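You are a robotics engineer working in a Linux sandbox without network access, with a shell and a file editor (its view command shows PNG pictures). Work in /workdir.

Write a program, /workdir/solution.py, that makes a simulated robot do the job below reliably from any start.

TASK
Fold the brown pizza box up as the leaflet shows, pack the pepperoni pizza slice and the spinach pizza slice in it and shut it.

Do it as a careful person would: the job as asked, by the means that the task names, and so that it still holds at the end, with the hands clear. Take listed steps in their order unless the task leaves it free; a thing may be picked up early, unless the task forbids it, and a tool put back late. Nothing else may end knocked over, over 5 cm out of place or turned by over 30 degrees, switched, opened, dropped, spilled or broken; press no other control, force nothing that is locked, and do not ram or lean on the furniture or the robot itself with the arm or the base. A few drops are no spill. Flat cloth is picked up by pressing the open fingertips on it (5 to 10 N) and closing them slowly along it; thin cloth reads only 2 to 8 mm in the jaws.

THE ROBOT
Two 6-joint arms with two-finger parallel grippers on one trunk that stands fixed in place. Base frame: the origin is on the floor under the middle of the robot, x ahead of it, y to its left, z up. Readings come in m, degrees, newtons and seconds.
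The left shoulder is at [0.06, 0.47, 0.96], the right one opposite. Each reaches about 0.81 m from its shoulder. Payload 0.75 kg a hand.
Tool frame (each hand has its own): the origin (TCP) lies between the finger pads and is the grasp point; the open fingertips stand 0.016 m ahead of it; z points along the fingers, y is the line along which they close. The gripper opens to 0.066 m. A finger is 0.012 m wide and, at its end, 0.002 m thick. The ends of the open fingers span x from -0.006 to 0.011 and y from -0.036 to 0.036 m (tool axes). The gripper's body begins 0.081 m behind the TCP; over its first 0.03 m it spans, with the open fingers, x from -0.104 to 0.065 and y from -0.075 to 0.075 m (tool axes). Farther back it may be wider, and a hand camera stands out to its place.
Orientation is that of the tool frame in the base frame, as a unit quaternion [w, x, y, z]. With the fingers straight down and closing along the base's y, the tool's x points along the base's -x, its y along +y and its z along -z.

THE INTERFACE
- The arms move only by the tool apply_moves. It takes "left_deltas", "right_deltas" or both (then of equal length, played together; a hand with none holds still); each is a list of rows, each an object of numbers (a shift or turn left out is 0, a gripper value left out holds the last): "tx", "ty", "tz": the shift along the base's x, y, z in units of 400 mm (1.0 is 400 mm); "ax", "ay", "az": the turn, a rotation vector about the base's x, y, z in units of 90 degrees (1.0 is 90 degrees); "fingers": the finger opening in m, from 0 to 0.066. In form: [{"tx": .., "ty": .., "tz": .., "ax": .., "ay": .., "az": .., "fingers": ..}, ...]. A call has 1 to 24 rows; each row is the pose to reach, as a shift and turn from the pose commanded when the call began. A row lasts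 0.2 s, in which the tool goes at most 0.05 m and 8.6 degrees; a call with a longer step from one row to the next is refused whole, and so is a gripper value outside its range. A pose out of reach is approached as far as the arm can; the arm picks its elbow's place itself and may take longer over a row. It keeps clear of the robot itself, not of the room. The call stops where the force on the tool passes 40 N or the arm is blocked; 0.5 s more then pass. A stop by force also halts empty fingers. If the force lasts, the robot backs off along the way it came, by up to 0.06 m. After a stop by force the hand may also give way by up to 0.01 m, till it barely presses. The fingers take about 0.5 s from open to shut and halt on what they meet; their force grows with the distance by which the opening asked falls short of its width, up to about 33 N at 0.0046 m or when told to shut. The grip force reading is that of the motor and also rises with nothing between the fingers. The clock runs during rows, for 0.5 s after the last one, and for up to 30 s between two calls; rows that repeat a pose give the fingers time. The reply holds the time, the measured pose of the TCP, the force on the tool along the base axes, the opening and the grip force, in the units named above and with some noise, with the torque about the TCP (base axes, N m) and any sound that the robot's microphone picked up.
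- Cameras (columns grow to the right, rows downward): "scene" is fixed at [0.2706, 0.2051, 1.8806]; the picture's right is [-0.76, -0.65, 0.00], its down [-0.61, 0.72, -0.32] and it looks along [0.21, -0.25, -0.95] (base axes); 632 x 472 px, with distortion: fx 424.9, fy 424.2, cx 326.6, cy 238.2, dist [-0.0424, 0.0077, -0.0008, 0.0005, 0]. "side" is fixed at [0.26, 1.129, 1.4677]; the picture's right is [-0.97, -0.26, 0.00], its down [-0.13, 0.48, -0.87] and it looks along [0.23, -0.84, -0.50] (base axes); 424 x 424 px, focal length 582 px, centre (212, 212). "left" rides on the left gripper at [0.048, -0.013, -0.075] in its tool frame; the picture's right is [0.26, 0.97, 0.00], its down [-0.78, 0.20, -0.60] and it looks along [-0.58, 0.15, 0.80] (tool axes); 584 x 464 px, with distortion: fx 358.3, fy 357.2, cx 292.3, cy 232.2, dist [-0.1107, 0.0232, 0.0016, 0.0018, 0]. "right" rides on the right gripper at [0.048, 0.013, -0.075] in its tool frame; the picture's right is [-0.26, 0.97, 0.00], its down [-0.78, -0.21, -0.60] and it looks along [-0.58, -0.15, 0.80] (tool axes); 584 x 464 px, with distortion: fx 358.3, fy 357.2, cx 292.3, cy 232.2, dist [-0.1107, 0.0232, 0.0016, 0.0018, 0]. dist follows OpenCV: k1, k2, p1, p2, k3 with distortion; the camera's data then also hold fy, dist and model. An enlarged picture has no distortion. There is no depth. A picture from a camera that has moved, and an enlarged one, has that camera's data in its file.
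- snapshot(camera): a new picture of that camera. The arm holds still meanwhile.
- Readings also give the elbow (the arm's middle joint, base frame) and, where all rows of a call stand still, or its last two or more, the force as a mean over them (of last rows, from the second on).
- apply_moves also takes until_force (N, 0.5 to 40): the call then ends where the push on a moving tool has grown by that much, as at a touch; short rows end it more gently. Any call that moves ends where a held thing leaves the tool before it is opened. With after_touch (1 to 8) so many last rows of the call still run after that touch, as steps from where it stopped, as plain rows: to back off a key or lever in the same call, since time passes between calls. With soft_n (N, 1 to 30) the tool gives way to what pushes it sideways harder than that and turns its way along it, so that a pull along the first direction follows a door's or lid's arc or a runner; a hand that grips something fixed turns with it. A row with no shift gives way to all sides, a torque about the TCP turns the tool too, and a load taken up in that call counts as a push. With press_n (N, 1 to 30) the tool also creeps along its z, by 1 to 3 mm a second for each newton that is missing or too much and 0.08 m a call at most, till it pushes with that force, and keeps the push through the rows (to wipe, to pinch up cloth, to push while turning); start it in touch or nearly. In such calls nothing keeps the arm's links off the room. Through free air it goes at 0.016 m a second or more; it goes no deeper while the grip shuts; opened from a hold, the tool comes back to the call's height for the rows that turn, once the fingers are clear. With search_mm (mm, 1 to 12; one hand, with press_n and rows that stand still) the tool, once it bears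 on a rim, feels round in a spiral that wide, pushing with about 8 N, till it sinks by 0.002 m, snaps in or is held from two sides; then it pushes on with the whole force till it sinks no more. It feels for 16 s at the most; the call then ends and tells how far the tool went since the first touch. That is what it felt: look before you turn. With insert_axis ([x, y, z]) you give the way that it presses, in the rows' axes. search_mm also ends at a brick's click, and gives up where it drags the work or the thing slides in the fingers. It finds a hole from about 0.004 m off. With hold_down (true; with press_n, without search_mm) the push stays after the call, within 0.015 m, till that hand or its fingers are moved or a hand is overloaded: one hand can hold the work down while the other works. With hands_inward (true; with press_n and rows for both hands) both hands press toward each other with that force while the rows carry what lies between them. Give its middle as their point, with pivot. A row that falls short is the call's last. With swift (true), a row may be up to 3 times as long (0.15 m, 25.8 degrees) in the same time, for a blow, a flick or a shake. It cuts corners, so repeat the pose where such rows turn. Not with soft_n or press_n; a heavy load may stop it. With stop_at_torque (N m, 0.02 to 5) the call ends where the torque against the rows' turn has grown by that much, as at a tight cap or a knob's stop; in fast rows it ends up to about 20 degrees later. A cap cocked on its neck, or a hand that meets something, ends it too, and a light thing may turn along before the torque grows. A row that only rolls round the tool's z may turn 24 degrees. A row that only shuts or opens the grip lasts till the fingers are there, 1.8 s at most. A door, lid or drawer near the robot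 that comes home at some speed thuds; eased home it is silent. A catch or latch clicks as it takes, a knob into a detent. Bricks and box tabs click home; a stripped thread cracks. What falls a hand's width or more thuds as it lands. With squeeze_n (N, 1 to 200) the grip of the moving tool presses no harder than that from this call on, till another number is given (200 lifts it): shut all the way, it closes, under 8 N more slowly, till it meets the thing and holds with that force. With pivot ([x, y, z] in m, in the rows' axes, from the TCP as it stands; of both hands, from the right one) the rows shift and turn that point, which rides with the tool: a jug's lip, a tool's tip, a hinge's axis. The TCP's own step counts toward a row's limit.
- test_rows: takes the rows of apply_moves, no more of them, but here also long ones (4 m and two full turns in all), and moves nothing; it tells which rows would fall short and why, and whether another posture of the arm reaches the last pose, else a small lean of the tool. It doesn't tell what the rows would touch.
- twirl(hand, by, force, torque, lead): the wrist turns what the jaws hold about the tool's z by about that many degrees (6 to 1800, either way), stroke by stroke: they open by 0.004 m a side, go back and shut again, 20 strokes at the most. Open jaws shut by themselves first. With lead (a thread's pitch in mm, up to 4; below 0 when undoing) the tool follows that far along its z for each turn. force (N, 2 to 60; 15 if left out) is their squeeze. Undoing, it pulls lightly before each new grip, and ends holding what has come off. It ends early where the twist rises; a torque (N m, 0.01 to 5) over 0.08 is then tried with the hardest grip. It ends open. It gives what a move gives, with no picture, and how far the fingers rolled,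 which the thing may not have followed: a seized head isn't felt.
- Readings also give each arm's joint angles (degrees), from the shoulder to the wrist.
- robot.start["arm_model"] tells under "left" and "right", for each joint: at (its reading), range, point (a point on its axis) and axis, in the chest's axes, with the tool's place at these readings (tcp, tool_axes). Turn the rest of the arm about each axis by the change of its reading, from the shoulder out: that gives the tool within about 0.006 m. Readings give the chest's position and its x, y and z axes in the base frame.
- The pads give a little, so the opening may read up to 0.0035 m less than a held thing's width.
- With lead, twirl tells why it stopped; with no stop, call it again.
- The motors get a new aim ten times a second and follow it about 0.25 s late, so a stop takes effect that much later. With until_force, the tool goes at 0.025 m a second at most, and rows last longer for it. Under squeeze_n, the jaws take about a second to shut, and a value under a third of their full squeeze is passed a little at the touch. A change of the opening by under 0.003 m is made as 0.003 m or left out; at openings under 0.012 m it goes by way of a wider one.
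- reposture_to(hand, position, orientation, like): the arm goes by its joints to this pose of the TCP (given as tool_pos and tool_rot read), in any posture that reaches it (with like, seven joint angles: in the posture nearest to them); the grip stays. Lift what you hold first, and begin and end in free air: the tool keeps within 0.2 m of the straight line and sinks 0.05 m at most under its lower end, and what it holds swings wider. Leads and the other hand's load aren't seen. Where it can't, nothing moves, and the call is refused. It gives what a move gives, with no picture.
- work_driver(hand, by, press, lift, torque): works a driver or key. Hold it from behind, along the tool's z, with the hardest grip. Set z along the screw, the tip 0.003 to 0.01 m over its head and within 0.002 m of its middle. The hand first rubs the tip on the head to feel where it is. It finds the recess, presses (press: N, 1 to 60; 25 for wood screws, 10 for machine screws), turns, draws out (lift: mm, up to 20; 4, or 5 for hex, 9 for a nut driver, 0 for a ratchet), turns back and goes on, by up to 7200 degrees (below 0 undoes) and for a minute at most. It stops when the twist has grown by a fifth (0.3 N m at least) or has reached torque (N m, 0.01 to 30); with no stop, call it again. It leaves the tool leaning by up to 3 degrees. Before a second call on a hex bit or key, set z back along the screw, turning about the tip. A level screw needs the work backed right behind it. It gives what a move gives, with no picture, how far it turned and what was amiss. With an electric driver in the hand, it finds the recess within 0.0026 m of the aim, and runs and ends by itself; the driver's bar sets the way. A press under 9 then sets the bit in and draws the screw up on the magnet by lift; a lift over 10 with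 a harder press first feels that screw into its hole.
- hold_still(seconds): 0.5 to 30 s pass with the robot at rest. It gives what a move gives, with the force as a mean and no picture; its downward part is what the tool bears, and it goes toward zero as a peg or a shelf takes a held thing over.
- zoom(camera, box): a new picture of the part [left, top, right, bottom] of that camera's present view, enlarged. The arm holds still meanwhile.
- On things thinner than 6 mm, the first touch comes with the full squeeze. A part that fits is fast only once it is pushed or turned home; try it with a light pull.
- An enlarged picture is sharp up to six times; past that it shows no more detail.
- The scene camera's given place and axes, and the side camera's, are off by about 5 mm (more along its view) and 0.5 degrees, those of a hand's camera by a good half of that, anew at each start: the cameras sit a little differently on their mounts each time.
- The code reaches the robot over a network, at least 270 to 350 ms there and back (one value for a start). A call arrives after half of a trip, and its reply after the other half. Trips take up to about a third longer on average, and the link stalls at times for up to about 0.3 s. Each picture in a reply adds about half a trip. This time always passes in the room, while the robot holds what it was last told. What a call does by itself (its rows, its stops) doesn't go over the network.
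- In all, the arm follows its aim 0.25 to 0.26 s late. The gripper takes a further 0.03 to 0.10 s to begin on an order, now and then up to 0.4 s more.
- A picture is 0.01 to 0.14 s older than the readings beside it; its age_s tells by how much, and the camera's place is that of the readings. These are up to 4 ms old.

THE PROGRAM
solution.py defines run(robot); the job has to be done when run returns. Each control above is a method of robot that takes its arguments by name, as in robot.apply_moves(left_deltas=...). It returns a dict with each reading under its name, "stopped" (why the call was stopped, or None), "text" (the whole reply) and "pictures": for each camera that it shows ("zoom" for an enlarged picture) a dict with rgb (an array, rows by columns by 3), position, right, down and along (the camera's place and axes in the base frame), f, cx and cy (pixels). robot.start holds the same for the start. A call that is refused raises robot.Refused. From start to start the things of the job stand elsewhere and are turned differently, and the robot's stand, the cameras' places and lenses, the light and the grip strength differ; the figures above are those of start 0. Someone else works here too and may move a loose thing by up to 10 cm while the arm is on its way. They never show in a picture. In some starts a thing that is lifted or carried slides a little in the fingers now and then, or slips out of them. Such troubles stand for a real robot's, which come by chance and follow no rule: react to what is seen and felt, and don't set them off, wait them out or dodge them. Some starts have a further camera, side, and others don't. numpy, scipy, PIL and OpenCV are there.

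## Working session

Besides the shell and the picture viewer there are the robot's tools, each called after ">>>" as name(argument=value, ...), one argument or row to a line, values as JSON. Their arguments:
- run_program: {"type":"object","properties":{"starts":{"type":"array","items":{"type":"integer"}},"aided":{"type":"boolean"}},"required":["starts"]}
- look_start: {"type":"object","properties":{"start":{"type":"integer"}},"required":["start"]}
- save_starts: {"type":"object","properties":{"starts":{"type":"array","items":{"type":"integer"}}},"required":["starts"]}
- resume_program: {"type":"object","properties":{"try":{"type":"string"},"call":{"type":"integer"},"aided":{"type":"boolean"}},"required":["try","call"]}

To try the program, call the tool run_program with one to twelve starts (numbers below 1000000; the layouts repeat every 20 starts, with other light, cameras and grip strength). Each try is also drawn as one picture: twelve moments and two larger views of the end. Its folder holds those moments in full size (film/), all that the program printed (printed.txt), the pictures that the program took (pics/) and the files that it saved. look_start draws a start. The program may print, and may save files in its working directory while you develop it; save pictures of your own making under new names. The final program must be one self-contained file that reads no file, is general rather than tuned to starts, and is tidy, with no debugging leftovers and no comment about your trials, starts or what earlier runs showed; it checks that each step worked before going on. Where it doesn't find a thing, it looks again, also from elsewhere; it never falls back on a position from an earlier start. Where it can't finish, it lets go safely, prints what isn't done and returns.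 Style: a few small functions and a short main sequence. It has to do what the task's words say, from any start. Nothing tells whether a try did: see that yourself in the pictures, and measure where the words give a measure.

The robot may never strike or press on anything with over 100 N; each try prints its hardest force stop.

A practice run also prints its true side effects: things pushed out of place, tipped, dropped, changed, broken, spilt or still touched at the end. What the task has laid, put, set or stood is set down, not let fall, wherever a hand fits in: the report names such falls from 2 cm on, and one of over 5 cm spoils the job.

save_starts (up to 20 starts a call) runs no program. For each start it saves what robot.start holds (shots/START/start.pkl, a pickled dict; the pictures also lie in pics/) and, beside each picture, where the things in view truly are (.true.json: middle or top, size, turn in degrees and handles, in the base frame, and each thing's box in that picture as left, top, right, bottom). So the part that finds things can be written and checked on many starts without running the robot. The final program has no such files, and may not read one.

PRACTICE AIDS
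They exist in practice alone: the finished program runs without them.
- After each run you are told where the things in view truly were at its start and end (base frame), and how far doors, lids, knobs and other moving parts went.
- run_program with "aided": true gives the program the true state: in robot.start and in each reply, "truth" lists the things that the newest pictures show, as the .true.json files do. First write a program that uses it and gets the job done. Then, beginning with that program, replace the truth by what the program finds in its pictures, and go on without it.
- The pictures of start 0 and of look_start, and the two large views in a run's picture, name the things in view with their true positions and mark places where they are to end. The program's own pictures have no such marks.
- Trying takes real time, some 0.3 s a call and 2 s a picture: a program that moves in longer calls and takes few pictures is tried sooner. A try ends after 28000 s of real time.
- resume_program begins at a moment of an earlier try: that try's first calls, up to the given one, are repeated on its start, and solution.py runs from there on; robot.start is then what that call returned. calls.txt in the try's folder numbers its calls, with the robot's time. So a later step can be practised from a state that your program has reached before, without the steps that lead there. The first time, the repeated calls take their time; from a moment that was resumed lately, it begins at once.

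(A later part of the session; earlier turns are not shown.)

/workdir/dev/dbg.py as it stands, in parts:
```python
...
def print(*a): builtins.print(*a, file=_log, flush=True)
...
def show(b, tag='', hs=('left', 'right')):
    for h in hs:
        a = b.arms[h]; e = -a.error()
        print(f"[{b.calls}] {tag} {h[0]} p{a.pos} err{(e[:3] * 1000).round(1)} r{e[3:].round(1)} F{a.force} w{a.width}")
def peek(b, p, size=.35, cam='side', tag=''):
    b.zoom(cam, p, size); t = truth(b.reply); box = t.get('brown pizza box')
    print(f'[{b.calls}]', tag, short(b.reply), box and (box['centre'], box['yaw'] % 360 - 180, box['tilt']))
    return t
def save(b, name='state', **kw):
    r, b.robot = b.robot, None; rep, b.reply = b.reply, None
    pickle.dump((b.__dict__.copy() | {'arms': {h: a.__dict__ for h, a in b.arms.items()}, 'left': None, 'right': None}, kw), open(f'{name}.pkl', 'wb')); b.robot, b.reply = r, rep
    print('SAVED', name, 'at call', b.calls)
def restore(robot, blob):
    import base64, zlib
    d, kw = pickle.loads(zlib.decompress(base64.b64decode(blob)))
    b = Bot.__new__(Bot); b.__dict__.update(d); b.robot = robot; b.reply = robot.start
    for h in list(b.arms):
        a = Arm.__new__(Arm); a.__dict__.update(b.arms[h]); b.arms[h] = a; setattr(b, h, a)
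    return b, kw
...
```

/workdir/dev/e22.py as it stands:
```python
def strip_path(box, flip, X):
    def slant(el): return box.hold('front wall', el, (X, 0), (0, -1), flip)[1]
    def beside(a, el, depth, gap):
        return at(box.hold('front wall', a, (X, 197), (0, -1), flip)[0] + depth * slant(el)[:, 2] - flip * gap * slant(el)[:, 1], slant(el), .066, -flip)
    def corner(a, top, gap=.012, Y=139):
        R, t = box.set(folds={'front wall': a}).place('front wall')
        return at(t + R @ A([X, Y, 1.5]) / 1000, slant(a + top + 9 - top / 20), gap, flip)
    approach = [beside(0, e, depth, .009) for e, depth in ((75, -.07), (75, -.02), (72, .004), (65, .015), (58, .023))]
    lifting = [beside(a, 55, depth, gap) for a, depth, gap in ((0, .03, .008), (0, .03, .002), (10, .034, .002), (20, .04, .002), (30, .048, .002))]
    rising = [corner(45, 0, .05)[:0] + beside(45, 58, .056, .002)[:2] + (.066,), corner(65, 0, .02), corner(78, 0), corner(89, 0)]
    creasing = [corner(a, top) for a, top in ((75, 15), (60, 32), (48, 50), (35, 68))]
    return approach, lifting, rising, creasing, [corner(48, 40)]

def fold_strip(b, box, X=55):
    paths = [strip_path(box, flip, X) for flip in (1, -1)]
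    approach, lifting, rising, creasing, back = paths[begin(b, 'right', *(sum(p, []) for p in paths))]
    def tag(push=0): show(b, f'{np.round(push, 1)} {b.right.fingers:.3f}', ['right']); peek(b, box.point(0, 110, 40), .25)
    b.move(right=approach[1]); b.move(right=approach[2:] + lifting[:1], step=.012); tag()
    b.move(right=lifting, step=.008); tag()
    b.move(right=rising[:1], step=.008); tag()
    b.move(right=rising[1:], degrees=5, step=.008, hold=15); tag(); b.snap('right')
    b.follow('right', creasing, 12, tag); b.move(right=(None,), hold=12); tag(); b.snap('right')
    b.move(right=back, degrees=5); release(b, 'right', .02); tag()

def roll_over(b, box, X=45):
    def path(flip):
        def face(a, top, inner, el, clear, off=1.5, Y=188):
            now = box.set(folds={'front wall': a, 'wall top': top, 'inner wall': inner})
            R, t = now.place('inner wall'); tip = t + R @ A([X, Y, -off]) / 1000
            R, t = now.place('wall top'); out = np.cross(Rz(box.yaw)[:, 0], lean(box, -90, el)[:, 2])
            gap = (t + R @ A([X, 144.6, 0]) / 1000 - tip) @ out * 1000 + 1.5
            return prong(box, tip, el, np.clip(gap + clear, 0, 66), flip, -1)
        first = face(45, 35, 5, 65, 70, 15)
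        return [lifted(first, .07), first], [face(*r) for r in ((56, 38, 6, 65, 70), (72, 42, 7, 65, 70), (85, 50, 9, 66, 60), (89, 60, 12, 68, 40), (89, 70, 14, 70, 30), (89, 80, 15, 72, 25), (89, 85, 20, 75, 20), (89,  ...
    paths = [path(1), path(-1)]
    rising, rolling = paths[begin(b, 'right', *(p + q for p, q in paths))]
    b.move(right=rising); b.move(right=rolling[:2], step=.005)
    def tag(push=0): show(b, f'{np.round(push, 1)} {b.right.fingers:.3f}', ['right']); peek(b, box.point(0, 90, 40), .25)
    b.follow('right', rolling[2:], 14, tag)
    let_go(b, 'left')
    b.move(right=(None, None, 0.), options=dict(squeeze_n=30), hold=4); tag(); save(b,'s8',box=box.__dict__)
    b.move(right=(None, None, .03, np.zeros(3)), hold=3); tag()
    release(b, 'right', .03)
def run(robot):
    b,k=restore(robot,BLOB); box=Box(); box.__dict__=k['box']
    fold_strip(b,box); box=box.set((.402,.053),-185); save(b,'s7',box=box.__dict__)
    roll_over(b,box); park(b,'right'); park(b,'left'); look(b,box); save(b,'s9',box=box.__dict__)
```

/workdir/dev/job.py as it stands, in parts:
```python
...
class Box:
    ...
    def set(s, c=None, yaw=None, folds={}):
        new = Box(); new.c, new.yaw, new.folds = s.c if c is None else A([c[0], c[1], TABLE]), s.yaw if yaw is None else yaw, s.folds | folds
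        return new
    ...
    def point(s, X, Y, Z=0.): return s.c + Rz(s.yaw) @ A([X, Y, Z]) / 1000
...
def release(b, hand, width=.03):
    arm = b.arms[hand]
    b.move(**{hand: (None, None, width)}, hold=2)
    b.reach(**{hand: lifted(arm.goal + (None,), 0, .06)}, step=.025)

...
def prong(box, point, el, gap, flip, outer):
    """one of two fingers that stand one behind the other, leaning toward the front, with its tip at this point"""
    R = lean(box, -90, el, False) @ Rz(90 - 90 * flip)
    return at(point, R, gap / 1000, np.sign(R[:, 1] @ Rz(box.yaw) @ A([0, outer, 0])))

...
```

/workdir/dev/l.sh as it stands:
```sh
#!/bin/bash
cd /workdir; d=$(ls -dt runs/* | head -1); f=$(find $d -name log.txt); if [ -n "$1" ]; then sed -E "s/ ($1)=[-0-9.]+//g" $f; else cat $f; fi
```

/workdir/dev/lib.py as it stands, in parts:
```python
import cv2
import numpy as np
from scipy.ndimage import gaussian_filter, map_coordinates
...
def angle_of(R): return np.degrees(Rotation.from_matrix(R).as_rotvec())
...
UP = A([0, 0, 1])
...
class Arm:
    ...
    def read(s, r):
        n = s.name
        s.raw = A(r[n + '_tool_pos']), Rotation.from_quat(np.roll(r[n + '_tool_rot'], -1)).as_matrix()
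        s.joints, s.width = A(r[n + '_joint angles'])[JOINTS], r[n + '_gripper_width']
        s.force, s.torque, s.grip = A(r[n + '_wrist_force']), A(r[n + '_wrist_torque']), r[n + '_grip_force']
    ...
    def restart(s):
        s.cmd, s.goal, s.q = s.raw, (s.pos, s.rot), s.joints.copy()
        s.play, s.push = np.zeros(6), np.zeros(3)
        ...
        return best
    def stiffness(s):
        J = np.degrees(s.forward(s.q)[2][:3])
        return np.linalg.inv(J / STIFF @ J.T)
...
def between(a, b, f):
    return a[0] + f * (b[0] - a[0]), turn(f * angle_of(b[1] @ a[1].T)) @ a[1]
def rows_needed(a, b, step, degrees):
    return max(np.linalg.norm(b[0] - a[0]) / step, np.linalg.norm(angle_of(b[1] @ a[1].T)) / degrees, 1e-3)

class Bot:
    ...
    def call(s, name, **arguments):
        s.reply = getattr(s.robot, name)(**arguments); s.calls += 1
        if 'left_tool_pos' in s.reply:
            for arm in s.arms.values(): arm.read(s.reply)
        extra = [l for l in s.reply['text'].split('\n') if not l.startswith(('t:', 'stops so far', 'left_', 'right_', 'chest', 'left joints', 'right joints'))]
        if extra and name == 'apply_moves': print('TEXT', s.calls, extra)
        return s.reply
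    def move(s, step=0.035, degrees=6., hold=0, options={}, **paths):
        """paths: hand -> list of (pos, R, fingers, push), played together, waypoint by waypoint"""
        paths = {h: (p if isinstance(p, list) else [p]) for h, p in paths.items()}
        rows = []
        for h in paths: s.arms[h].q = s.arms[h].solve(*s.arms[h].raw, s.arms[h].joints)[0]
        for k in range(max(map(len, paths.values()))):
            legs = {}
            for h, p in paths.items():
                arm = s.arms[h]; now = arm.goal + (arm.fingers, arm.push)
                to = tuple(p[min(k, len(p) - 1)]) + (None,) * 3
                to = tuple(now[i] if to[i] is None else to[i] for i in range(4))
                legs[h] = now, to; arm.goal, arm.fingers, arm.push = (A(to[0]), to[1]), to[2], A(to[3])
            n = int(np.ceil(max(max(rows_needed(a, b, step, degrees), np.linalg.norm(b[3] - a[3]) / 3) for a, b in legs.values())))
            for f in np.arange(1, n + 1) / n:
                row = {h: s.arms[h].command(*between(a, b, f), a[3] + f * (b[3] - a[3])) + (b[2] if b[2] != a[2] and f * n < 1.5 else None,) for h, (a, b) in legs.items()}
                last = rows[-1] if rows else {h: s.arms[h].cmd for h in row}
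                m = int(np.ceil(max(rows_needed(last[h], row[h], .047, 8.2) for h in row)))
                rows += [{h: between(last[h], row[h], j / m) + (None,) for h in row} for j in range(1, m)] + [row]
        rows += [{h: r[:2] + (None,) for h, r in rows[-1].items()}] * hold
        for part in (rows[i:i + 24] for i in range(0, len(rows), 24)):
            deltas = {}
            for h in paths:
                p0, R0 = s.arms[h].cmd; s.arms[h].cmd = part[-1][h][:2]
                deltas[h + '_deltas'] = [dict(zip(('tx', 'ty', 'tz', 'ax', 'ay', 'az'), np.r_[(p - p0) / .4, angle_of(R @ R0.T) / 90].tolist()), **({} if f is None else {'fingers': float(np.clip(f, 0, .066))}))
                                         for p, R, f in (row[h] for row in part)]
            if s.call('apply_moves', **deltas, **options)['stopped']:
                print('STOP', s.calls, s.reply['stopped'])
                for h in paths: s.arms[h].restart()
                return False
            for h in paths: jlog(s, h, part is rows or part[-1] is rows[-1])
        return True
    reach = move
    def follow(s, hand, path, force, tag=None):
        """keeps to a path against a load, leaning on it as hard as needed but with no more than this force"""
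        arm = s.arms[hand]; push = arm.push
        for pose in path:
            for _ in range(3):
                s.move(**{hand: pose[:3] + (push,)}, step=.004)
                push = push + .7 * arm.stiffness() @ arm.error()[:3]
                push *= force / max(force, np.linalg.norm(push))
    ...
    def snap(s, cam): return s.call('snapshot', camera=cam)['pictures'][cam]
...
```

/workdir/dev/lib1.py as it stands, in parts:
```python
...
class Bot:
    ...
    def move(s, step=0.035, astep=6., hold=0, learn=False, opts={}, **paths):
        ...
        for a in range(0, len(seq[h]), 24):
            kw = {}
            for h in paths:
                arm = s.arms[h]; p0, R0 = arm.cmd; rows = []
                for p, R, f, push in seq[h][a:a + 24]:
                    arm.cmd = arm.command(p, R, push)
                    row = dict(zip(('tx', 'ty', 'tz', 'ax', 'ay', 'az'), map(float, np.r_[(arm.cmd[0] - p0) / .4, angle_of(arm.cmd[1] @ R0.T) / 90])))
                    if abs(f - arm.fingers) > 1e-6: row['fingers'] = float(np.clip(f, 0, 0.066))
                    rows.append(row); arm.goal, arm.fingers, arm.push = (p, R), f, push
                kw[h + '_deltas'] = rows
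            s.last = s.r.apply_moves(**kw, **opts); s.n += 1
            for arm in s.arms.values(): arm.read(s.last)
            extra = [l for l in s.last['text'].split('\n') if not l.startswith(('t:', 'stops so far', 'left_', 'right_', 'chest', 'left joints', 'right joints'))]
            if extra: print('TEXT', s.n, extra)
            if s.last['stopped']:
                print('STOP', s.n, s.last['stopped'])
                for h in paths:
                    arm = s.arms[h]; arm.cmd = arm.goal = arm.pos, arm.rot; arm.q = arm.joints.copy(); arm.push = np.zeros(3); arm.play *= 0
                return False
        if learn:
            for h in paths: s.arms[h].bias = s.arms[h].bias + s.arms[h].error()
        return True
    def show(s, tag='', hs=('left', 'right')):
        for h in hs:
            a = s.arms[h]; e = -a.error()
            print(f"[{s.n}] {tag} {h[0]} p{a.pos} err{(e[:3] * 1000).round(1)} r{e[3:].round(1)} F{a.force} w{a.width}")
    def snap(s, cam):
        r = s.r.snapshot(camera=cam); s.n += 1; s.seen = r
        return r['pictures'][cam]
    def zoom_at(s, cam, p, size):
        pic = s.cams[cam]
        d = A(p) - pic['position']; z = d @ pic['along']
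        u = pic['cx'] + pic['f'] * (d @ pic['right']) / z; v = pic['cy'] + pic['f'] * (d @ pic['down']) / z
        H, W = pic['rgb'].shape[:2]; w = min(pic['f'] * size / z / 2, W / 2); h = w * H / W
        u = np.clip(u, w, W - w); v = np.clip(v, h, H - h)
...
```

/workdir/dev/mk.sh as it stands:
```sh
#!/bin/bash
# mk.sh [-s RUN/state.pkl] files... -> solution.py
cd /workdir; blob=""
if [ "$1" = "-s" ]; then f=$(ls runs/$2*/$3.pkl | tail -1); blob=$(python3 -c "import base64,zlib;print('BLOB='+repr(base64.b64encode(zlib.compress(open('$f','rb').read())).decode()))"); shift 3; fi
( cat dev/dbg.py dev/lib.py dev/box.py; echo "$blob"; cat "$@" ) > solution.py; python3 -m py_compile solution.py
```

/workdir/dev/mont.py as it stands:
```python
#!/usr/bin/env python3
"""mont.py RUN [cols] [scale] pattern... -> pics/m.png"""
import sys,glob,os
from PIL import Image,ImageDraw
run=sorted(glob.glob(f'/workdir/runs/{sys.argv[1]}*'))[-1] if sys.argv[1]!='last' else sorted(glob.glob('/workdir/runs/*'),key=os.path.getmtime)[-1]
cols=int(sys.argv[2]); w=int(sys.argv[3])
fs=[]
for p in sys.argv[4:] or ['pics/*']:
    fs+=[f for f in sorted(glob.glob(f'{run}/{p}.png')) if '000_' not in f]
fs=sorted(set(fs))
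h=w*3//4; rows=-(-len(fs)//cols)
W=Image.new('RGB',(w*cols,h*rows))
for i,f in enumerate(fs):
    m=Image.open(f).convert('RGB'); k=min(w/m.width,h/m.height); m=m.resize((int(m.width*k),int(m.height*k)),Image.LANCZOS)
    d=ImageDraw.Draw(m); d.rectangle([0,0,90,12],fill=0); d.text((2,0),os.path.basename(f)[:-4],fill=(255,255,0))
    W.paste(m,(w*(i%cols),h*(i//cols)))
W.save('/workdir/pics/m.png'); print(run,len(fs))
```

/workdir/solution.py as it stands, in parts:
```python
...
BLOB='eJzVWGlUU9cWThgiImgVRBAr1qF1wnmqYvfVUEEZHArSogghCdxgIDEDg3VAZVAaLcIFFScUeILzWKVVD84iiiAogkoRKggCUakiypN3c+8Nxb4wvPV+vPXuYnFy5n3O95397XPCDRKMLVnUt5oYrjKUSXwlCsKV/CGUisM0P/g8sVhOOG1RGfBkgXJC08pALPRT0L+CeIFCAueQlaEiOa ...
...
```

```bash
cd /workdir; dev/l.sh 'lbe|rbe|llw'; python3 dev/mont.py last 7 220 'pics/*zoom' 'pics/*right'
```

```text
posture right 0 0.72
[145] 0 0.066 r p[ 0.327  -0.1077  0.7443] err[-0.7  0.2 -0.1] r[-0.3  0.1  0. ] F[0.2 1.4 3.8] w0.0659
[146]  lfe=85.8 ls=82.5 rfe=81.8 rs=73.5 ([0.4, 0.053, 0.741], 174.0, 0)
[147] 0 0.066 r p[ 0.3364 -0.0827  0.7821] err[ 5.7 -3.4 -1.2] r[-0.3 -0.  -1. ] F[ 0.7 -3.  -6.4] w0.0659
[148]  fw=18.5 iw=8.7 lfe=85.8 ls=82.5 rfe=81.8 rs=73.5 wt=9.8 ([0.4, 0.054, 0.741], 174.0, 0)
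[149] 0 0.066 r p[ 0.3371 -0.0624  0.7952] err[ 4.4 -2.7  0.1] r[-0.   0.1 -0.8] F[-2.7 -5.4 -2.7] w0.0659
[150]  fw=34.2 iw=7.6 lfe=85.9 ls=82.4 rfe=81.8 rs=73.5 wt=9.0 ([0.4, 0.054, 0.741], 174.0, 0)
[152] 0 0.012 r p[ 0.3358 -0.041   0.7992] err[ 0.9 -1.8 -1.5] r[-0.4  0.  -0.2] F[ -6.5 -10.6   1.1] w0.0118
[153]  fw=82.4 iw=3.9 lfe=99.1 ls=82.5 rfe=87.0 rs=73.5 wt=4.8 ([0.4, 0.053, 0.741], 174.0, 0)
[155] [-0.3 -0.2  1.2] 0.012 r p[ 0.3342 -0.0503  0.7975] err[ 0.4 -0.9 -2.1] r[-0.2  0.1  0.1] F[ 9.1 13.1 -4. ] w0.0118
[156]  fw=77.1 iw=3.9 lfe=87.2 ls=82.5 rfe=85.2 rs=73.5 wt=4.7 ([0.4, 0.053, 0.741], 174.0, 0)
[157] [-0.8 -1.1  1.6] 0.012 r p[ 0.3333 -0.0579  0.796 ] err[0.5 1.5 0.2] r[ 0.4 -0.3 -0.2] F[ 7.3 12.4  0. ] w0.0126
[158]  fw=68.1 iw=8.1 lfe=85.9 ls=82.5 rfe=82.1 rs=73.5 wt=9.5 ([0.4, 0.053, 0.741], 174.0, 0)
[160] [-0.  -0.2 -2.3] 0.012 r p[ 0.3319 -0.067   0.7925] err[-0.3 -1.8  1.4] r[-0.2 -0.1 -0.2] F[1.5 1.2 8.2] w0.0124
[161]  fw=53.6 iw=13.8 lfe=85.9 ls=82.5 rfe=82.1 rs=73.5 wt=24.3 ([0.4, 0.053, 0.741], 174.0, 0)
TEXT 162 ['stopped in row 3 (right hand): the held thing left the tool; the commanded pose is now the measured one']
STOP 162 stopped in row 3 (right hand): the held thing left the tool; the commanded pose is now the measured one
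[162] [-0.  -0.2 -2.3] 0.012 r p[ 0.3318 -0.0695  0.7873] err[-0. -0. -0.] r[-0. -0. -0.] F[-2.7 -5.9  1.2] w0.0126
[163]  fw=46.4 iw=12.0 lfe=85.9 ls=82.5 rfe=82.1 rs=73.5 wt=38.4 ([0.4, 0.053, 0.741], 174.0, 0)
[164] 0 0.012 r p[ 0.3325 -0.0676  0.7901] err[0.7 1.9 2.8] r[ 0.4 -0.3  0. ] F[ 3.4  6.5 -4.4] w0.0124
[165]  fw=51.2 iw=9.6 lfe=85.9 ls=82.5 rfe=82.1 rs=73.5 wt=34.9 ([0.4, 0.053, 0.741], 174.0, 0)
[169] 0 0.020 r p[ 0.336  -0.0593  0.8588] err[3.6 3.5 8.5] r[ 1.2 -0.6 -0.3] F[ 1.4  1.7 -5.1] w0.0197
[170]  fw=45.1 iw=1.4 lfe=85.8 ls=82.4 rfe=82.0 rs=73.5 wt=17.5 ([0.4, 0.053, 0.742], 174.0, 0)
SAVED s7 at call 170
[175] [-0.1  0.  -0.4] 0.066 r p[ 0.349  -0.0463  0.8192] err[0.9 0.2 1.1] r[0.2 0.1 0.1] F[-6.  -7.2  1.4] w0.0659
[176]  fw=45.7 iw=1.4 lfe=85.6 ls=82.4 rfe=81.9 rs=73.5 wt=17.5 ([0.402, 0.068, 0.742], 173.0, 0)
[177] [-0.2 -0.  -0.4] 0.066 r p[ 0.3495 -0.0368  0.8091] err[ 0.5 -0.   0.2] r[-0.1 -0.   0.1] F[-7.2 -8.2  2.6] w0.0659
[178]  fw=45.3 iw=1.4 lfe=85.5 ls=82.4 rfe=81.8 rs=73.5 wt=17.5 ([0.403, 0.072, 0.741], 173.0, 0)
[179] [-0.2 -0.2 -0.1] 0.066 r p[ 0.3484 -0.0339  0.8012] err[-0.8  0.2 -0.5] r[0.2 0.1 0.2] F[-6.2 -8.3  2.8] w0.0659
[180]  fw=45.1 iw=1.4 lfe=85.5 ls=82.4 rfe=81.8 rs=73.5 wt=17.5 ([0.403, 0.072, 0.741], 173.0, 0)
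[181] [-0.1 -0.4 -0.2] 0.066 r p[ 0.3489 -0.0325  0.7952] err[-0.4  0.7  0.3] r[ 0.1  0.2 -0. ] F[-6.3 -7.8  2.4] w0.0659
[182]  fw=45.1 iw=1.4 lfe=85.5 ls=82.4 rfe=81.8 rs=73.5 wt=17.5 ([0.403, 0.072, 0.741], 173.0, 0)
[183] [-0.4 -0.3 -0.2] 0.061 r p[ 0.3509 -0.0316  0.7908] err[ 1.4 -0.5  0.3] r[ 0.1  0.  -0.1] F[-5.7 -8.4  2.9] w0.0609
[184]  fw=45.5 iw=1.4 lfe=85.5 ls=82.4 rfe=81.8 rs=73.5 wt=17.5 ([0.404, 0.075, 0.741], 173.0, 0)
[185] [-0.3 -0.4  0.2] 0.054 r p[ 0.3487 -0.029   0.7859] err[-0.9 -0.1 -0.9] r[-0.3 -0.1 -0.1] F[-6.2 -9.2  2.2] w0.0542
[186]  fw=46.6 iw=1.4 lfe=85.5 ls=82.4 rfe=81.8 rs=73.5 wt=17.6 ([0.404, 0.08, 0.741], 173.0, 0)
[187] [-0.4 -0.3  0.3] 0.046 r p[ 0.3502 -0.028   0.7823] err[ 0.4 -0.6 -0.3] r[ 0.  -0.  -0.2] F[-6.1 -9.2  2.5] w0.0462
[188]  fw=47.4 iw=1.4 lfe=85.5 ls=82.4 rfe=81.8 rs=73.5 wt=17.8 ([0.405, 0.085, 0.741], 173.0, 0)
[190] [-1.  -0.7  0.2] 0.037 r p[ 0.3499 -0.0272  0.7768] err[ 0.1  0.  -1.6] r[-0.1 -0.  -0.1] F[ 0.1 -0.9  3.7] w0.0374
[191]  fw=49.6 iw=1.5 lfe=81.8 ls=83.6 rfe=81.7 rs=73.5 wt=18.1 ([0.404, 0.086, 0.741], 173.0, 0)
[192] [-0.8 -0.9  0.6] 0.030 r p[ 0.348  -0.0276  0.7741] err[-1.7  0.5 -0.8] r[0.1 0.3 0.1] F[ -6.5 -10.3   2.3] w0.0304
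[193]  fw=52.9 iw=2.6 lfe=82.0 ls=82.7 rfe=81.7 rs=73.5 wt=20.4 ([0.4, 0.083, 0.741], 174.0, 0)
[194] [-0.4 -0.7 -0.1] 0.024 r p[ 0.3484 -0.029   0.7734] err[-1.1  1.1  1.2] r[0.2 0.1 0. ] F[-6.8 -8.7  2.4] w0.0244
[195]  fw=59.3 iw=1.5 lfe=82.8 ls=81.3 rfe=81.6 rlw=0.7 rs=73.5 wt=18.9 ([0.397, 0.08, 0.741], 176.0, 0)
[196] [-0.1 -0.7 -1. ] 0.018 r p[ 0.3484 -0.031   0.7722] err[-0.9  1.6  1.8] r[0.1 0.1 0. ] F[-4.8 -6.8  4.1] w0.017
[197]  fw=67.2 iw=1.4 lfe=84.0 ls=79.6 rfe=82.1 rlw=0.7 rs=73.5 wt=18.0 ([0.396, 0.074, 0.741], 177.0, 0)
TEXT 198 ['stopped in row 1 (right hand): the held thing left the tool; the commanded pose is now the measured one']
STOP 198 stopped in row 1 (right hand): the held thing left the tool; the commanded pose is now the measured one
[198] [-0.1 -0.7 -1. ] 0.011 r p[ 0.3487 -0.0327  0.7719] err[-0. -0. -0.] r[-0. -0. -0.] F[ 0.8 -1.  -0.3] w0.0122
[199]  fw=79.3 iw=1.2 lfe=86.7 ls=77.9 rfe=86.0 rlw=0.7 rs=73.4 wt=17.4 ([0.395, 0.068, 0.742], 177.0, 0)
[201] 0 0.000 r p[ 0.3515 -0.0285  0.7768] err[2.8 4.2 4.9] r[ 0.7 -0.5  0. ] F[ 3.9  4.  -2.2] w0.005
[202]  bw=-0.9 fw=88.4 iw=-1.2 lfe=89.0 ls=77.1 rfe=89.3 rlw=0.7 rs=73.4 wt=12.3 ([0.398, 0.067, 0.747], 177.0, 0)
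SAVED s8 at call 202
[203] 0 0.030 r p[ 0.3495 -0.0311  0.773 ] err[0.8 1.6 1.1] r[ 0.4 -0.2  0. ] F[ 6.   8.6 -2.3] w0.03
[204]  fw=58.0 lfe=79.9 ls=77.1 rfe=82.1 rlw=0.7 rs=73.4 wt=15.9 ([0.399, 0.083, 0.742], 176.0, 0)
[211]  rlw=0.7 ([0.399, 0.099, 0.741], 175.0, 0)
[212]  rlw=0.7 ([0.399, 0.099, 0.741], 175.0, 0)
SAVED s9 at call 212
/workdir/runs/037_start12 28
```

```bash
cd /workdir
python3 - <<'E'
s=open('dev/lib.py').read()
a=s.index("                last = rows[-1] if rows else"); e=s.index("    reach = move")
s=s[:a]+'''                rows.append(row)
        rows += [{h: r[:2] + (None,) for h, r in rows[-1].items()}] * hold
        return s.play(rows, options, carrying)
    def play(s, rows, options, carrying):
        """sends rows of poses; a stop takes the load off both arms, so the idle one is sent back to its work"""
        idle = {}
        while rows:
            last, part = {h: s.arms[h].cmd for h in rows[0] | idle}, []
            while rows and len(part) < 24:
                row = idle | rows[0]
                n = int(np.ceil(max(rows_needed(last[h], row[h], .047, 8.2) for h in row)))
                last = {h: between(last[h], row[h], 1 / n) + row[h][2:] for h in row}
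                part.append(last); rows = rows[n == 1:]
            deltas = {h + '_deltas': [s.arms[h].delta(*row[h]) for row in part] for h in last}
            for h in last: s.arms[h].cmd = last[h][:2]
            stop = s.call('apply_moves', **deltas, **options)['stopped']
            if stop:
                print('STOP', s.calls, stop)
                if carrying or 'held thing' not in stop:
                    for arm in s.arms.values(): arm.restart()
                    return False
                idle = {h: arm.cmd + (None,) for h, arm in s.arms.items()}
                rows = part[int(re.search(r'\\d+', stop)[0]) - 1:] + rows
                for arm in s.arms.values(): arm.cmd = arm.raw
        return True
'''+s[e:]
s=s.replace("hold=0, options={}, **paths","hold=0, options={}, carrying=False, **paths")
s=s.replace("    def stiffness(s):",'''    def delta(s, p, R, fingers):
        row = dict(zip(('tx', 'ty', 'tz', 'ax', 'ay', 'az'), np.r_[(p - s.cmd[0]) / .4, angle_of(R @ s.cmd[1].T) / 90].tolist()))
        return row if fingers is None else row | {'fingers': float(np.clip(fingers, 0, .066))}
    def stiffness(s):''')
s=s.replace("import cv2\n","import re\nimport cv2\n",1)
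s=s.replace("        if extra and name == 'apply_moves': print","        if extra and name == 'apply_moves' and not s.reply['stopped']: print")
open('dev/lib.py','w').write(s)
s=open('dev/e22.py').read()
s=s.replace("(48, 50), (35, 68))]","(48, 50), (38, 65), (30, 78))]").replace("corner(48, 40)","corner(48, 42)")
s=s.replace("    b.move(right=approach[1]); b.move(right=approach[2:] + lifting[:1], step=.012); tag()\n    b.move(right=lifting, step=.008); tag()\n    b.move(right=rising[:1], step=.008); tag()\n    b.move(right=rising[1:],","    b.move(right=approach[1]); b.move(right=approach[2:] + lifting[:1], step=.012)\n    b.move(right=lifting + rising,")
open('dev/e22.py','w').write(s)
E
dev/mk.sh -s 034 s6 dev/flat.py dev/job.py dev/e22.py; python3 dev/mock.py q
```

```text
posture right 0 0.72
NEAR HAND left [0.4063 0.1136 0.7582] 31
NEAR HAND left [0.4063 0.1136 0.7982] 35
mock ok
```

>>> resume_program(
  try="034_start12",
  call=142,
  aided=true,
)

```text
start 12: the program ran to its end; ended at 400 s after 80 calls; force stops 0; side effects: none; picture: runs/038_start12/film.png
truly, at the start (base frame, m): brown pizza box middle [0.466, 0.235, 0.741], turned -179.0 degrees; pepperoni pizza slice middle [0.537, -0.281, 0.763], turned -80.0 degrees; brown pizza box inside top [0.466, 0.233, 0.743], turned -179.0 degrees; spinach pizza slice middle [0.672, -0.264, 0.763], turned -87.0 degrees; brown pizza box right back ear middle [0.354, 0.111, 0.741], turned to 0.0 degrees (shut 90.0, open 0.0); brown pizza box right side middle [0.35, 0.232, 0.741], turned to 0.0 degrees (shut 90.0, open 0.0); brown pizza box back wall middle [0.469, 0.114, 0.741], turned to -0.0 degrees (shut 90.0, open 0.0); brown pizza box right lid wing middle [0.366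, -0.008, 0.741], turned to 0.0 degrees (shut 90.0, open 0.0); brown pizza box lid middle [0.472, -0.002, 0.741], turned to 0.0 degrees (shut 90.0, open 0.0); brown pizza box right front ear middle [0.347, 0.354, 0.741], turned to -0.0 degrees (shut 90.0, open 0.0); brown pizza box left back ear middle [0.584, 0.117, 0.741], turned to 0.0 degrees (shut 90.0, open 0.0); brown pizza box front wall middle [0.463, 0.355, 0.741], turned to -0.0 degrees (shut 90.0, open 0.0); brown pizza box left side middle [0.582, 0.237, 0.741], turned to 0.0 degrees (shut 90.0, open 0.0); brown pizza box wall top middle [0.462, 0.383, 0.741], turned to -0.0 degrees (shut 90.0, open 0.0); brown pizza box left lid wing middle [0.578, -0.002, 0.741], turned to 0.0 degrees (shut 90.0, open 0.0); brown pizza box lid flap middle [0.475, -0.113, 0.741], turned to 0.0 degrees (shut 90.0, open 0.0)
truly, at the end (base frame, m): brown pizza box middle [0.454, -0.033, 0.742], turned 10.0 degrees; pepperoni pizza slice middle [0.537, -0.281, 0.763], turned -80.0 degrees; brown pizza box inside top [0.454, -0.031, 0.743], turned 10.0 degrees; spinach pizza slice middle [0.672, -0.264, 0.763], turned -87.0 degrees; brown pizza box lid flap middle [0.393, 0.309, 0.742], turned to 0.1 degrees (shut 90.0, open 0.0)
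truly, parts that move: brown pizza box right back ear turns from 90 (shut) to 0 (open) degrees: 0 at the start, 0 to 80.4 on the way, 79.9 at the end; brown pizza box right side turns from 90 (shut) to 0 (open) degrees: 0 at the start, 0 to 88.4 on the way, 82.4 at the end; brown pizza box back wall turns from 90 (shut) to 0 (open) degrees: -0 at the start, -0.5 to 2 on the way, -0.1 at the end; brown pizza box right lid wing turns from 90 (shut) to 0 (open) degrees: 0 at the start, 0 to 0.7 on the way, 0.6 at the end; brown pizza box lid turns from 90 (shut) to 0 (open) degrees: 0 at the start, -0.1 to 2.2 on the way, 0.1 at the end; brown pizza box right front ear turns from 90 (shut) to 0 (open) degrees: -0 at the start, -0 to 110.9 on the way, 82.2 at the end; brown pizza box left back ear turns from 90 (shut) to 0 (open) degrees: 0 at the start, 0 to 87.6 on the way, 69.9 at the end; brown pizza box front wall turns from 90 (shut) to 0 (open) degrees: -0 at the start, -0 to 91.9 on the way, 86.8 at the end
```

```bash
cd /workdir; dev/l.sh 'lbe|rbe|llw|rlw' | cut -c1-150
```

```text
posture right 0 0.72
STOP 146 stopped in row 21 (right hand): the held thing left the tool; the commanded pose is now the measured one
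[147] 0 0.012 r p[ 0.3376 -0.038   0.8112] err[ 2.7  1.2 10.5] r[ 0.9 -0.6 -0.1] F[ -5.3 -10.5   0.9] w0.0111
[148]  bw=0.6 fw=88.3 iw=1.3 lfe=89.2 ls=79.4 rfe=89.0 rs=73.5 wt=2.3 ([0.399, 0.051, 0.742], 174.0, 1)
[152] [ 1.   2.4 -9.4] 0.012 r p[ 0.3347 -0.0503  0.8021] err[ 0.9 -0.9  2.5] r[-0.  -0.3 -0.2] F[ -6.9 -11.1   0.7] w0.0109
[153]  fw=79.7 iw=2.7 lfe=87.3 ls=80.2 rfe=86.1 rs=73.5 wt=3.3 ([0.399, 0.052, 0.741], 174.0, 0)
[154] [ 0.6  1.3 -8.9] 0.012 r p[ 0.3326 -0.0574  0.7959] err[-0.2  2.   0.1] r[ 0.8 -0.2 -0.1] F[10.3 13.9 -6. ] w0.0118
[155]  fw=71.0 iw=7.0 lfe=85.9 ls=80.3 rfe=83.0 rs=73.5 wt=8.2 ([0.399, 0.052, 0.741], 174.0, 0)
[158] [  1.2   0.5 -11.9] 0.012 r p[ 0.3315 -0.0634  0.7942] err[-0.7  1.8  3.1] r[ 0.5 -0.3  0.1] F[-6.1 -7.6  7.9] w0.0118
[159]  fw=61.1 iw=13.5 lfe=85.9 ls=80.2 rfe=82.1 rs=73.5 wt=17.7 ([0.399, 0.052, 0.741], 174.0, 0)
[161] [  1.6   0.6 -11.9] 0.012 r p[ 0.3311 -0.068   0.7885] err[-0.6  1.2  2.6] r[ 0.8 -0.1 -0.1] F[-5.9 -9.7  8.6] w0.0113
[162]  fw=51.0 iw=13.6 lfe=85.9 ls=80.2 rfe=82.1 rs=73.5 wt=33.7 ([0.399, 0.052, 0.741], 174.0, 0)
[163] [  1.7   0.8 -11.9] 0.012 r p[ 0.3311 -0.0704  0.7839] err[-0.4  1.   2.8] r[ 0.9 -0.1  0.1] F[-7.2 -9.7  8.1] w0.0111
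[164]  fw=43.5 iw=13.6 lfe=85.9 ls=80.2 rfe=82.1 rs=73.5 wt=47.0 ([0.399, 0.052, 0.741], 174.0, 0)
[165] 0 0.012 r p[ 0.3313 -0.0703  0.7838] err[-0.2  1.1  2.7] r[ 0.7 -0.1  0.1] F[-6.6 -8.3  7.6] w0.0111
[166]  fw=43.4 iw=12.8 lfe=85.8 ls=80.2 rfe=82.1 rs=73.5 wt=48.1 ([0.399, 0.052, 0.741], 174.0, 0)
[170] 0 0.020 r p[ 0.3336 -0.055   0.8622] err[ 0.9  5.3 11.9] r[ 1.4 -0.8  0.1] F[ 1.2  1.7 -5.4] w0.0199
[171]  fw=48.6 iw=1.4 lfe=85.8 ls=80.2 rfe=82.1 rs=73.5 wt=25.6 ([0.399, 0.052, 0.741], 174.0, 0)
SAVED s7 at call 171
[178] [ 0.4 -0.5 -2.5] 0.066 r p[ 0.3481 -0.0465  0.8178] err[-0.   0.  -0.3] r[-0.1  0.1 -0. ] F[0.1 1.8 5.6] w0.0659
[179]  fw=82.3 iw=10.1 lfe=89.1 ls=80.5 rfe=95.3 rs=75.3 wt=55.9 ([0.399, 0.052, 0.741], 174.0, 0)
[180] [ 0.4 -0.9 -2.6] 0.066 r p[ 0.3488 -0.0357  0.8097] err[-0.2  1.1  0.8] r[ 0.3 -0.1  0.3] F[-5.5 -6.2  4.9] w0.0659
[181]  fw=91.8 iw=10.8 lfe=102.6 ls=81.9 rfe=109.7 rs=78.1 wt=57.4 ([0.399, 0.052, 0.741], 174.0, 0)
[182] [ 1.  -0.2 -4.1] 0.066 r p[ 0.3489 -0.0332  0.8041] err[-0.3  0.9  2.4] r[0.3 0.2 0.6] F[-4.9 -5.9  7.9] w0.0659
[183]  fw=91.9 iw=21.0 lfe=103.2 ls=82.6 rfe=110.9 rs=80.6 wt=57.1 ([0.399, 0.052, 0.741], 174.0, 0)
[184] [ 1.4  0.2 -5.1] 0.066 r p[ 0.3488 -0.0322  0.7966] err[-0.5  1.   1.7] r[ 0.3 -0.2  0.6] F[ -8.1 -11.   10.2] w0.0655
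[185]  fw=91.8 iw=40.3 lfe=102.4 ls=83.1 rfe=110.9 rs=83.3 wt=51.2 ([0.399, 0.052, 0.741], 174.0, 0)
[188] [ 2.  -0.  -7.4] 0.061 r p[ 0.349  -0.0307  0.7887] err[-0.5  0.4 -1.8] r[ 0.1 -0.1 -0.2] F[1.5 5.3 6.5] w0.0611
[189]  fw=86.6 iw=57.2 lfe=89.7 ls=85.7 rfe=89.6 rs=85.7 wt=63.3 ([0.399, 0.052, 0.741], 174.0, 0)
[192] [ 0.4 -0.5 -2.5] 0.054 r p[ 0.351  -0.03    0.7864] err[ 1.4 -1.1 -0.4] r[-0.2  0.1 -0.2] F[ 0.5  0.8 -3.4] w0.0542
[193]  fw=86.0 iw=54.0 lfe=89.1 ls=85.5 rfe=89.1 rs=85.5 wt=62.6 ([0.399, 0.052, 0.741], 174.0, 0)
[194] [ 0.3 -0.3 -2.7] 0.046 r p[ 0.3507 -0.0281  0.7828] err[ 0.9 -0.7  0.2] r[ 0.1 -0.2 -0.1] F[-6.2 -7.7  5.1] w0.0462
[195]  fw=88.1 iw=60.4 lfe=91.2 ls=85.9 rfe=91.2 rs=85.9 wt=62.9 ([0.399, 0.052, 0.741], 174.0, 0)
[196] [ 0.2 -0.2 -2.8] 0.037 r p[ 0.3509 -0.0278  0.7785] err[ 1.1 -0.6  0.1] r[-0.1  0.1 -0. ] F[-7.6 -8.8  7.3] w0.0378
[197]  fw=90.6 iw=65.3 lfe=93.6 ls=87.0 rfe=93.6 rs=87.0 wt=67.3 ([0.4, 0.052, 0.741], 174.0, 0)
[198] [-0.3 -0.4 -1.7] 0.030 r p[ 0.3509 -0.0296  0.7731] err[ 1.2 -1.5 -1.8] r[-0.3 -0.  -0.5] F[-5.4 -8.   4.6] w0.0307
[199]  fw=87.6 iw=77.3 lfe=89.4 ls=87.4 rfe=89.4 rs=87.4 wt=69.8 ([0.4, 0.053, 0.741], 174.0, 0)
[200] [-0.4 -0.1 -2. ] 0.024 r p[ 0.3507 -0.031   0.7724] err[ 1.2 -0.9  0.2] r[-0.3 -0.  -0.5] F[-4.9 -6.2  5.2] w0.025
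[201]  fw=90.2 iw=93.7 lfe=91.1 ls=88.3 rfe=91.1 rs=88.3 wt=74.6 ([0.401, 0.055, 0.741], 175.0, 0)
STOP 202 stopped in row 1 (right hand): the held thing left the tool; the commanded pose is now the measured one
[203] [-0.1  0.5 -3.3] 0.018 r p[ 0.3499 -0.0325  0.7726] err[0.6 0.1 2.2] r[-0.2 -0.  -0.4] F[-2.8 -4.2  0. ] w0.0181
[204]  fw=89.2 iw=93.5 lfe=90.1 ls=88.0 rfe=90.1 rs=88.0 wt=71.9 ([0.402, 0.055, 0.742], 175.0, 0)
STOP 205 stopped in row 1 (right hand): the held thing left the tool; the commanded pose is now the measured one
[208] [ 0.   1.8 -7.4] 0.011 r p[ 0.3507 -0.0348  0.7717] err[1.6 0.4 2.6] r[ 0.1 -0.3 -0.2] F[ -6.2 -10.7   3.9] w0.012
[209]  fw=89.6 iw=107.1 lfe=89.7 ls=88.2 rfe=89.7 rs=88.2 wt=68.0 ([0.402, 0.056, 0.741], 175.0, 0)
[211] 0 0.000 r p[ 0.35   -0.0338  0.7713] err[0.9 1.4 2.2] r[ 0.5 -0.3 -0.1] F[2.4 2.8 7.8] w0.0082
[212]  fw=90.0 iw=109.9 lfe=89.6 ls=88.3 rfe=89.6 rs=88.4 wt=70.2 ([0.401, 0.059, 0.742], 175.0, 0)
SAVED s8 at call 212
[213] 0 0.030 r p[ 0.3476 -0.0353  0.7713] err[-1.5 -0.1  2.2] r[-0.1  0.1  0.2] F[-0.1  0.   0.4] w0.0298
[214]  fw=87.5 iw=93.0 lfe=89.4 ls=87.8 rfe=89.4 rs=87.8 wt=57.7 ([0.398, 0.048, 0.741], 176.0, 0)
[221]   ([0.454, -0.033, 0.742], -170.0, 0)
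[222]   ([0.454, -0.033, 0.742], -170.0, 0)
SAVED s9 at call 222
```

```bash
cd /workdir; cat > dev/e23.py <<'E'
def run(robot):
    b,k=restore(robot,BLOB); box=Box(); box.__dict__=k['box']
    def tag(push=0): show(b, f'{np.round(push, 1)} {b.right.fingers:.3f}', ['right']); peek(b, box.point(45, 90, 30), .15)
    b.move(right=(None,None,0.),options=dict(squeeze_n=10),hold=3); tag()
    for F in (6,11,16,21):
        b.move(right=(None,None,None,-F*UP),hold=4); tag(F)
    b.snap('right')
    b.move(right=(None,None,None,0*UP),hold=2); tag(); save(b,'s9',box=box.__dict__)
    b.move(right=(None, None, .03), hold=3); tag(); b.snap('right')
E
dev/mk.sh -s 038 s8 dev/flat.py dev/job.py dev/e23.py
```

```text
(no output)
```

>>> resume_program(
  try="038_start12",
  call=212,
  aided=true,
)

```text
start 12: the program ran to its end; ended at 404 s after 16 calls; force stops 0; side effects: pizza box front is still touched; pizza box inner is still touched; picture: runs/039_start12/film.png
truly, at the start (base frame, m): brown pizza box middle [0.466, 0.235, 0.741], turned -179.0 degrees; pepperoni pizza slice middle [0.537, -0.281, 0.763], turned -80.0 degrees; brown pizza box inside top [0.466, 0.233, 0.743], turned -179.0 degrees; spinach pizza slice middle [0.672, -0.264, 0.763], turned -87.0 degrees; brown pizza box right back ear middle [0.354, 0.111, 0.741], turned to 0.0 degrees (shut 90.0, open 0.0); brown pizza box right side middle [0.35, 0.232, 0.741], turned to 0.0 degrees (shut 90.0, open 0.0); brown pizza box back wall middle [0.469, 0.114, 0.741], turned to -0.0 degrees (shut 90.0, open 0.0); brown pizza box right lid wing middle [0.366, -0.008, 0.741], turned to 0.0 degrees (shut 90.0, open 0.0); brown pizza box lid middle [0.472, -0.002, 0.741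], turned to 0.0 degrees (shut 90.0, open 0.0); brown pizza box right front ear middle [0.347, 0.354, 0.741], turned to -0.0 degrees (shut 90.0, open 0.0); brown pizza box left back ear middle [0.584, 0.117, 0.741], turned to 0.0 degrees (shut 90.0, open 0.0); brown pizza box front wall middle [0.463, 0.355, 0.741], turned to -0.0 degrees (shut 90.0, open 0.0); brown pizza box left side middle [0.582, 0.237, 0.741], turned to 0.0 degrees (shut 90.0, open 0.0); brown pizza box wall top middle [0.462, 0.383, 0.741], turned to -0.0 degrees (shut 90.0, open 0.0); brown pizza box left lid wing middle [0.578, -0.002, 0.741], turned to 0.0 degrees (shut 90.0, open 0.0); brown pizza box lid flap middle [0.475, -0.113, 0.741], turned to 0.0 degrees (shut 90.0, open 0.0)
truly, at the end (base frame, m): brown pizza box middle [0.402, 0.053, 0.742], turned -3.0 degrees; pepperoni pizza slice middle [0.537, -0.281, 0.763], turned -80.0 degrees; brown pizza box inside top [0.403, 0.054, 0.743], turned -3.0 degrees; spinach pizza slice middle [0.672, -0.264, 0.763], turned -87.0 degrees; brown pizza box left front ear middle [0.334, -0.037, 0.768], turned to 89.3 degrees (shut 90.0, open 0.0); brown pizza box inner wall middle [0.398, -0.027, 0.775], turned to 91.8 degrees (shut 90.0, open 0.0); brown pizza box front wall middle [0.397, -0.045, 0.767], turned to 87.0 degrees (shut 90.0, open 0.0); brown pizza box wall top middle [0.397, -0.043, 0.793], turned to 55.1 degrees (shut 90.0, open 0.0); brown pizza box left side middle [0.31, 0.058, 0.766], turned to 87.9 degrees (shut 90.0, open 0.0); brown pizza box right back ear middle [0.474, 0.147, 0.766], turned to 80.1 degrees (shut 90.0, open 0.0); brown pizza box left back ear middle [0.343, 0.151, 0.766], turned to 87.0 degrees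 (shut 90.0, open 0.0); brown pizza box back wall middle [0.41, 0.173, 0.741], turned to 0.3 degrees (shut 90.0, open 0.0); brown pizza box right side middle [0.495, 0.047, 0.766], turned to 87.9 degrees (shut 90.0, open 0.0); brown pizza box lid middle [0.416, 0.288, 0.742], turned to -0.0 degrees (shut 90.0, open 0.0); brown pizza box right lid wing middle [0.522, 0.285, 0.742], turned to 0.6 degrees (shut 90.0, open 0.0); brown pizza box left lid wing middle [0.311, 0.298, 0.742], turned to 0.8 degrees (shut 90.0, open 0.0)
truly, parts that move: brown pizza box right back ear turns from 90 (shut) to 0 (open) degrees: 0 at the start, 0 to 80.4 on the way, 80.1 at the end; brown pizza box right side turns from 90 (shut) to 0 (open) degrees: 0 at the start, 0 to 88.4 on the way, 87.9 at the end; brown pizza box back wall turns from 90 (shut) to 0 (open) degrees: -0 at the start, -0.9 to 0.7 on the way, 0.3 at the end; brown pizza box right lid wing turns from 90 (shut) to 0 (open) degrees: 0 at the start, 0 to 0.7 on the way, 0.6 at the end; brown pizza box lid turns from 90 (shut) to 0 (open) degrees: 0 at the start, -0.1 to 0.2 on the way, -0 at the end; brown pizza box right front ear turns from 90 (shut) to 0 (open) degrees: -0 at the start, -0 to 110.9 on the way, 89.3 at the end; brown pizza box left back ear turns from 90 (shut) to 0 (open) degrees: 0 at the start, 0 to 87.6 on the way, 87 at the end; brown pizza box front wall turns from 90 (shut) to 0 (open) degrees: -0 at the start, -0 to 91.9 on the way, 87 at the end
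```

```bash
cd /workdir; dev/l.sh 'lbe|rbe|llw|rlw' | cut -c1-150; python3 dev/mont.py last 5 310 'pics/*zoom' 'pics/*right'
```

```text
[213] 0 0.000 r p[ 0.3496 -0.0335  0.7717] err[0.5 1.7 2.6] r[ 0.3 -0.3 -0.1] F[-1.7 -4.4  5.3] w0.0086
[214]  fw=90.0 iw=109.9 lfe=89.6 ls=88.3 rfe=89.6 rs=88.4 wt=70.2 ([0.4, 0.059, 0.742], 176.0, 0)
[215] 6 0.000 r p[ 0.3495 -0.0344  0.7715] err[0.4 0.8 2.4] r[ 0.1 -0.3  0. ] F[1.9 2.7 5.6] w0.0086
[216]  fw=90.0 iw=109.8 lfe=89.6 ls=88.3 rfe=89.6 rs=88.3 wt=70.2 ([0.4, 0.058, 0.742], 176.0, 0)
[217] 11 0.000 r p[ 0.349  -0.0348  0.771 ] err[-0.1  0.4  1.9] r[ 0.1 -0.1  0. ] F[ 5.1  9.  12.9] w0.0086
[218]  fw=90.0 iw=109.7 lfe=89.6 ls=88.3 rfe=89.6 rs=88.3 wt=70.3 ([0.399, 0.058, 0.742], 176.0, 1)
[219] 16 0.000 r p[ 0.346  -0.0351  0.7652] err[-3.1  0.1 -3.9] r[-0.2  0.3  0.1] F[ 0.2  3.2 12.3] w0.009
[220]  fw=89.9 iw=108.3 lfe=89.6 ls=88.4 rfe=89.6 rs=88.4 wt=71.8 ([0.397, 0.058, 0.75], 176.0, 10)
[221] 21 0.000 r p[ 0.3444 -0.0373  0.7639] err[-4.7 -2.1 -5.2] r[-0.8  0.4  0.3] F[1.4 3.5 3.5] w0.0088
[222]  fw=89.9 iw=108.3 lfe=89.6 ls=88.4 rfe=89.6 rs=88.4 wt=71.8 ([0.396, 0.056, 0.75], 177.0, 11)
[224] 0 0.000 r p[ 0.3528 -0.0308  0.7779] err[3.7 4.4 8.8] r[ 0.8 -0.4  0.2] F[ 3.   4.9 -7.1] w0.0088
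[225]  bw=-0.9 fw=89.9 iw=109.6 lfe=89.6 ls=88.4 rfe=89.6 rs=88.4 wt=70.5 ([0.404, 0.063, 0.763], 177.0, 11)
SAVED s9 at call 225
[226] 0 0.030 r p[ 0.3528 -0.0313  0.7765] err[3.7 3.9 7.4] r[ 0.9 -0.6 -0.1] F[ 1.1 -0.4  1.8] w0.0302
[227]  fw=87.0 iw=91.8 lfe=89.3 ls=87.9 rfe=89.3 rs=87.9 wt=55.1 ([0.403, 0.053, 0.742], 177.0, 0)
/workdir/runs/039_start12 10
```

```bash
cd /workdir; python3 - <<'E'
s=open('dev/e22.py').read()
s=s.replace("(48, 50), (38, 65), (30, 78))]","(44, 55), (28, 78), (14, 98))]").replace("corner(48, 42)","corner(30, 70), corner(46, 48)")
s=s.replace("b.follow('right', creasing, 12, tag); b.move(right=(None,), hold=12); tag(); b.snap('right')","b.follow('right', creasing, 12); b.move(right=(None,), hold=12); tag(); b.snap('right')")
s=s.replace("b.move(right=back, degrees=5);","b.move(right=[p[:3] + (0 * UP,) for p in back], degrees=5);")
s=s.replace("def roll_over(b, box, X=45)","def roll_over(b, box, X=-5)").replace("Y=188):","Y=186):")
s=s.replace("return prong(box, tip, el,","return prong(box, tip - UP * np.interp(inner, (40, 80), (0, .005)), el,")
s=s.replace("first = face(45, 35, 5, 65, 70, 15)","first = face(42, 42, 2, 65, 70, 15)").replace("((56, 38, 6, 65, 70), (72, 42, 7, 65, 70), (85, 50, 9, 66, 60)","((54, 48, 4, 65, 70), (70, 54, 6, 65, 70), (82, 58, 9, 66, 60)")
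s=s.replace("tag(); save(b,'s8',box=box.__dict__)\n","tag(); save(b,'s8',box=box.__dict__)\n    for F in (10,17,24): b.move(right=(None,None,None,-F*UP),hold=4); tag(F)\n")
s=s.replace("box=box.set((.402,.053),-185);","box=box.set((.400,.052),-186);").replace("    release(b, 'right', .03)\ndef","    release(b, 'right', .05)\ndef")
open('dev/e22.py','w').write(s)
E
dev/mk.sh -s 034 s6 dev/flat.py dev/job.py dev/e22.py; python3 dev/mock.py q
```

```text
posture right 0 0.72
NEAR HAND left [0.4063 0.1136 0.7582] 21
NEAR HAND left [0.4063 0.1136 0.7982] 27
NEAR HAND left [0.4063 0.1136 0.8182] 36
mock ok
```

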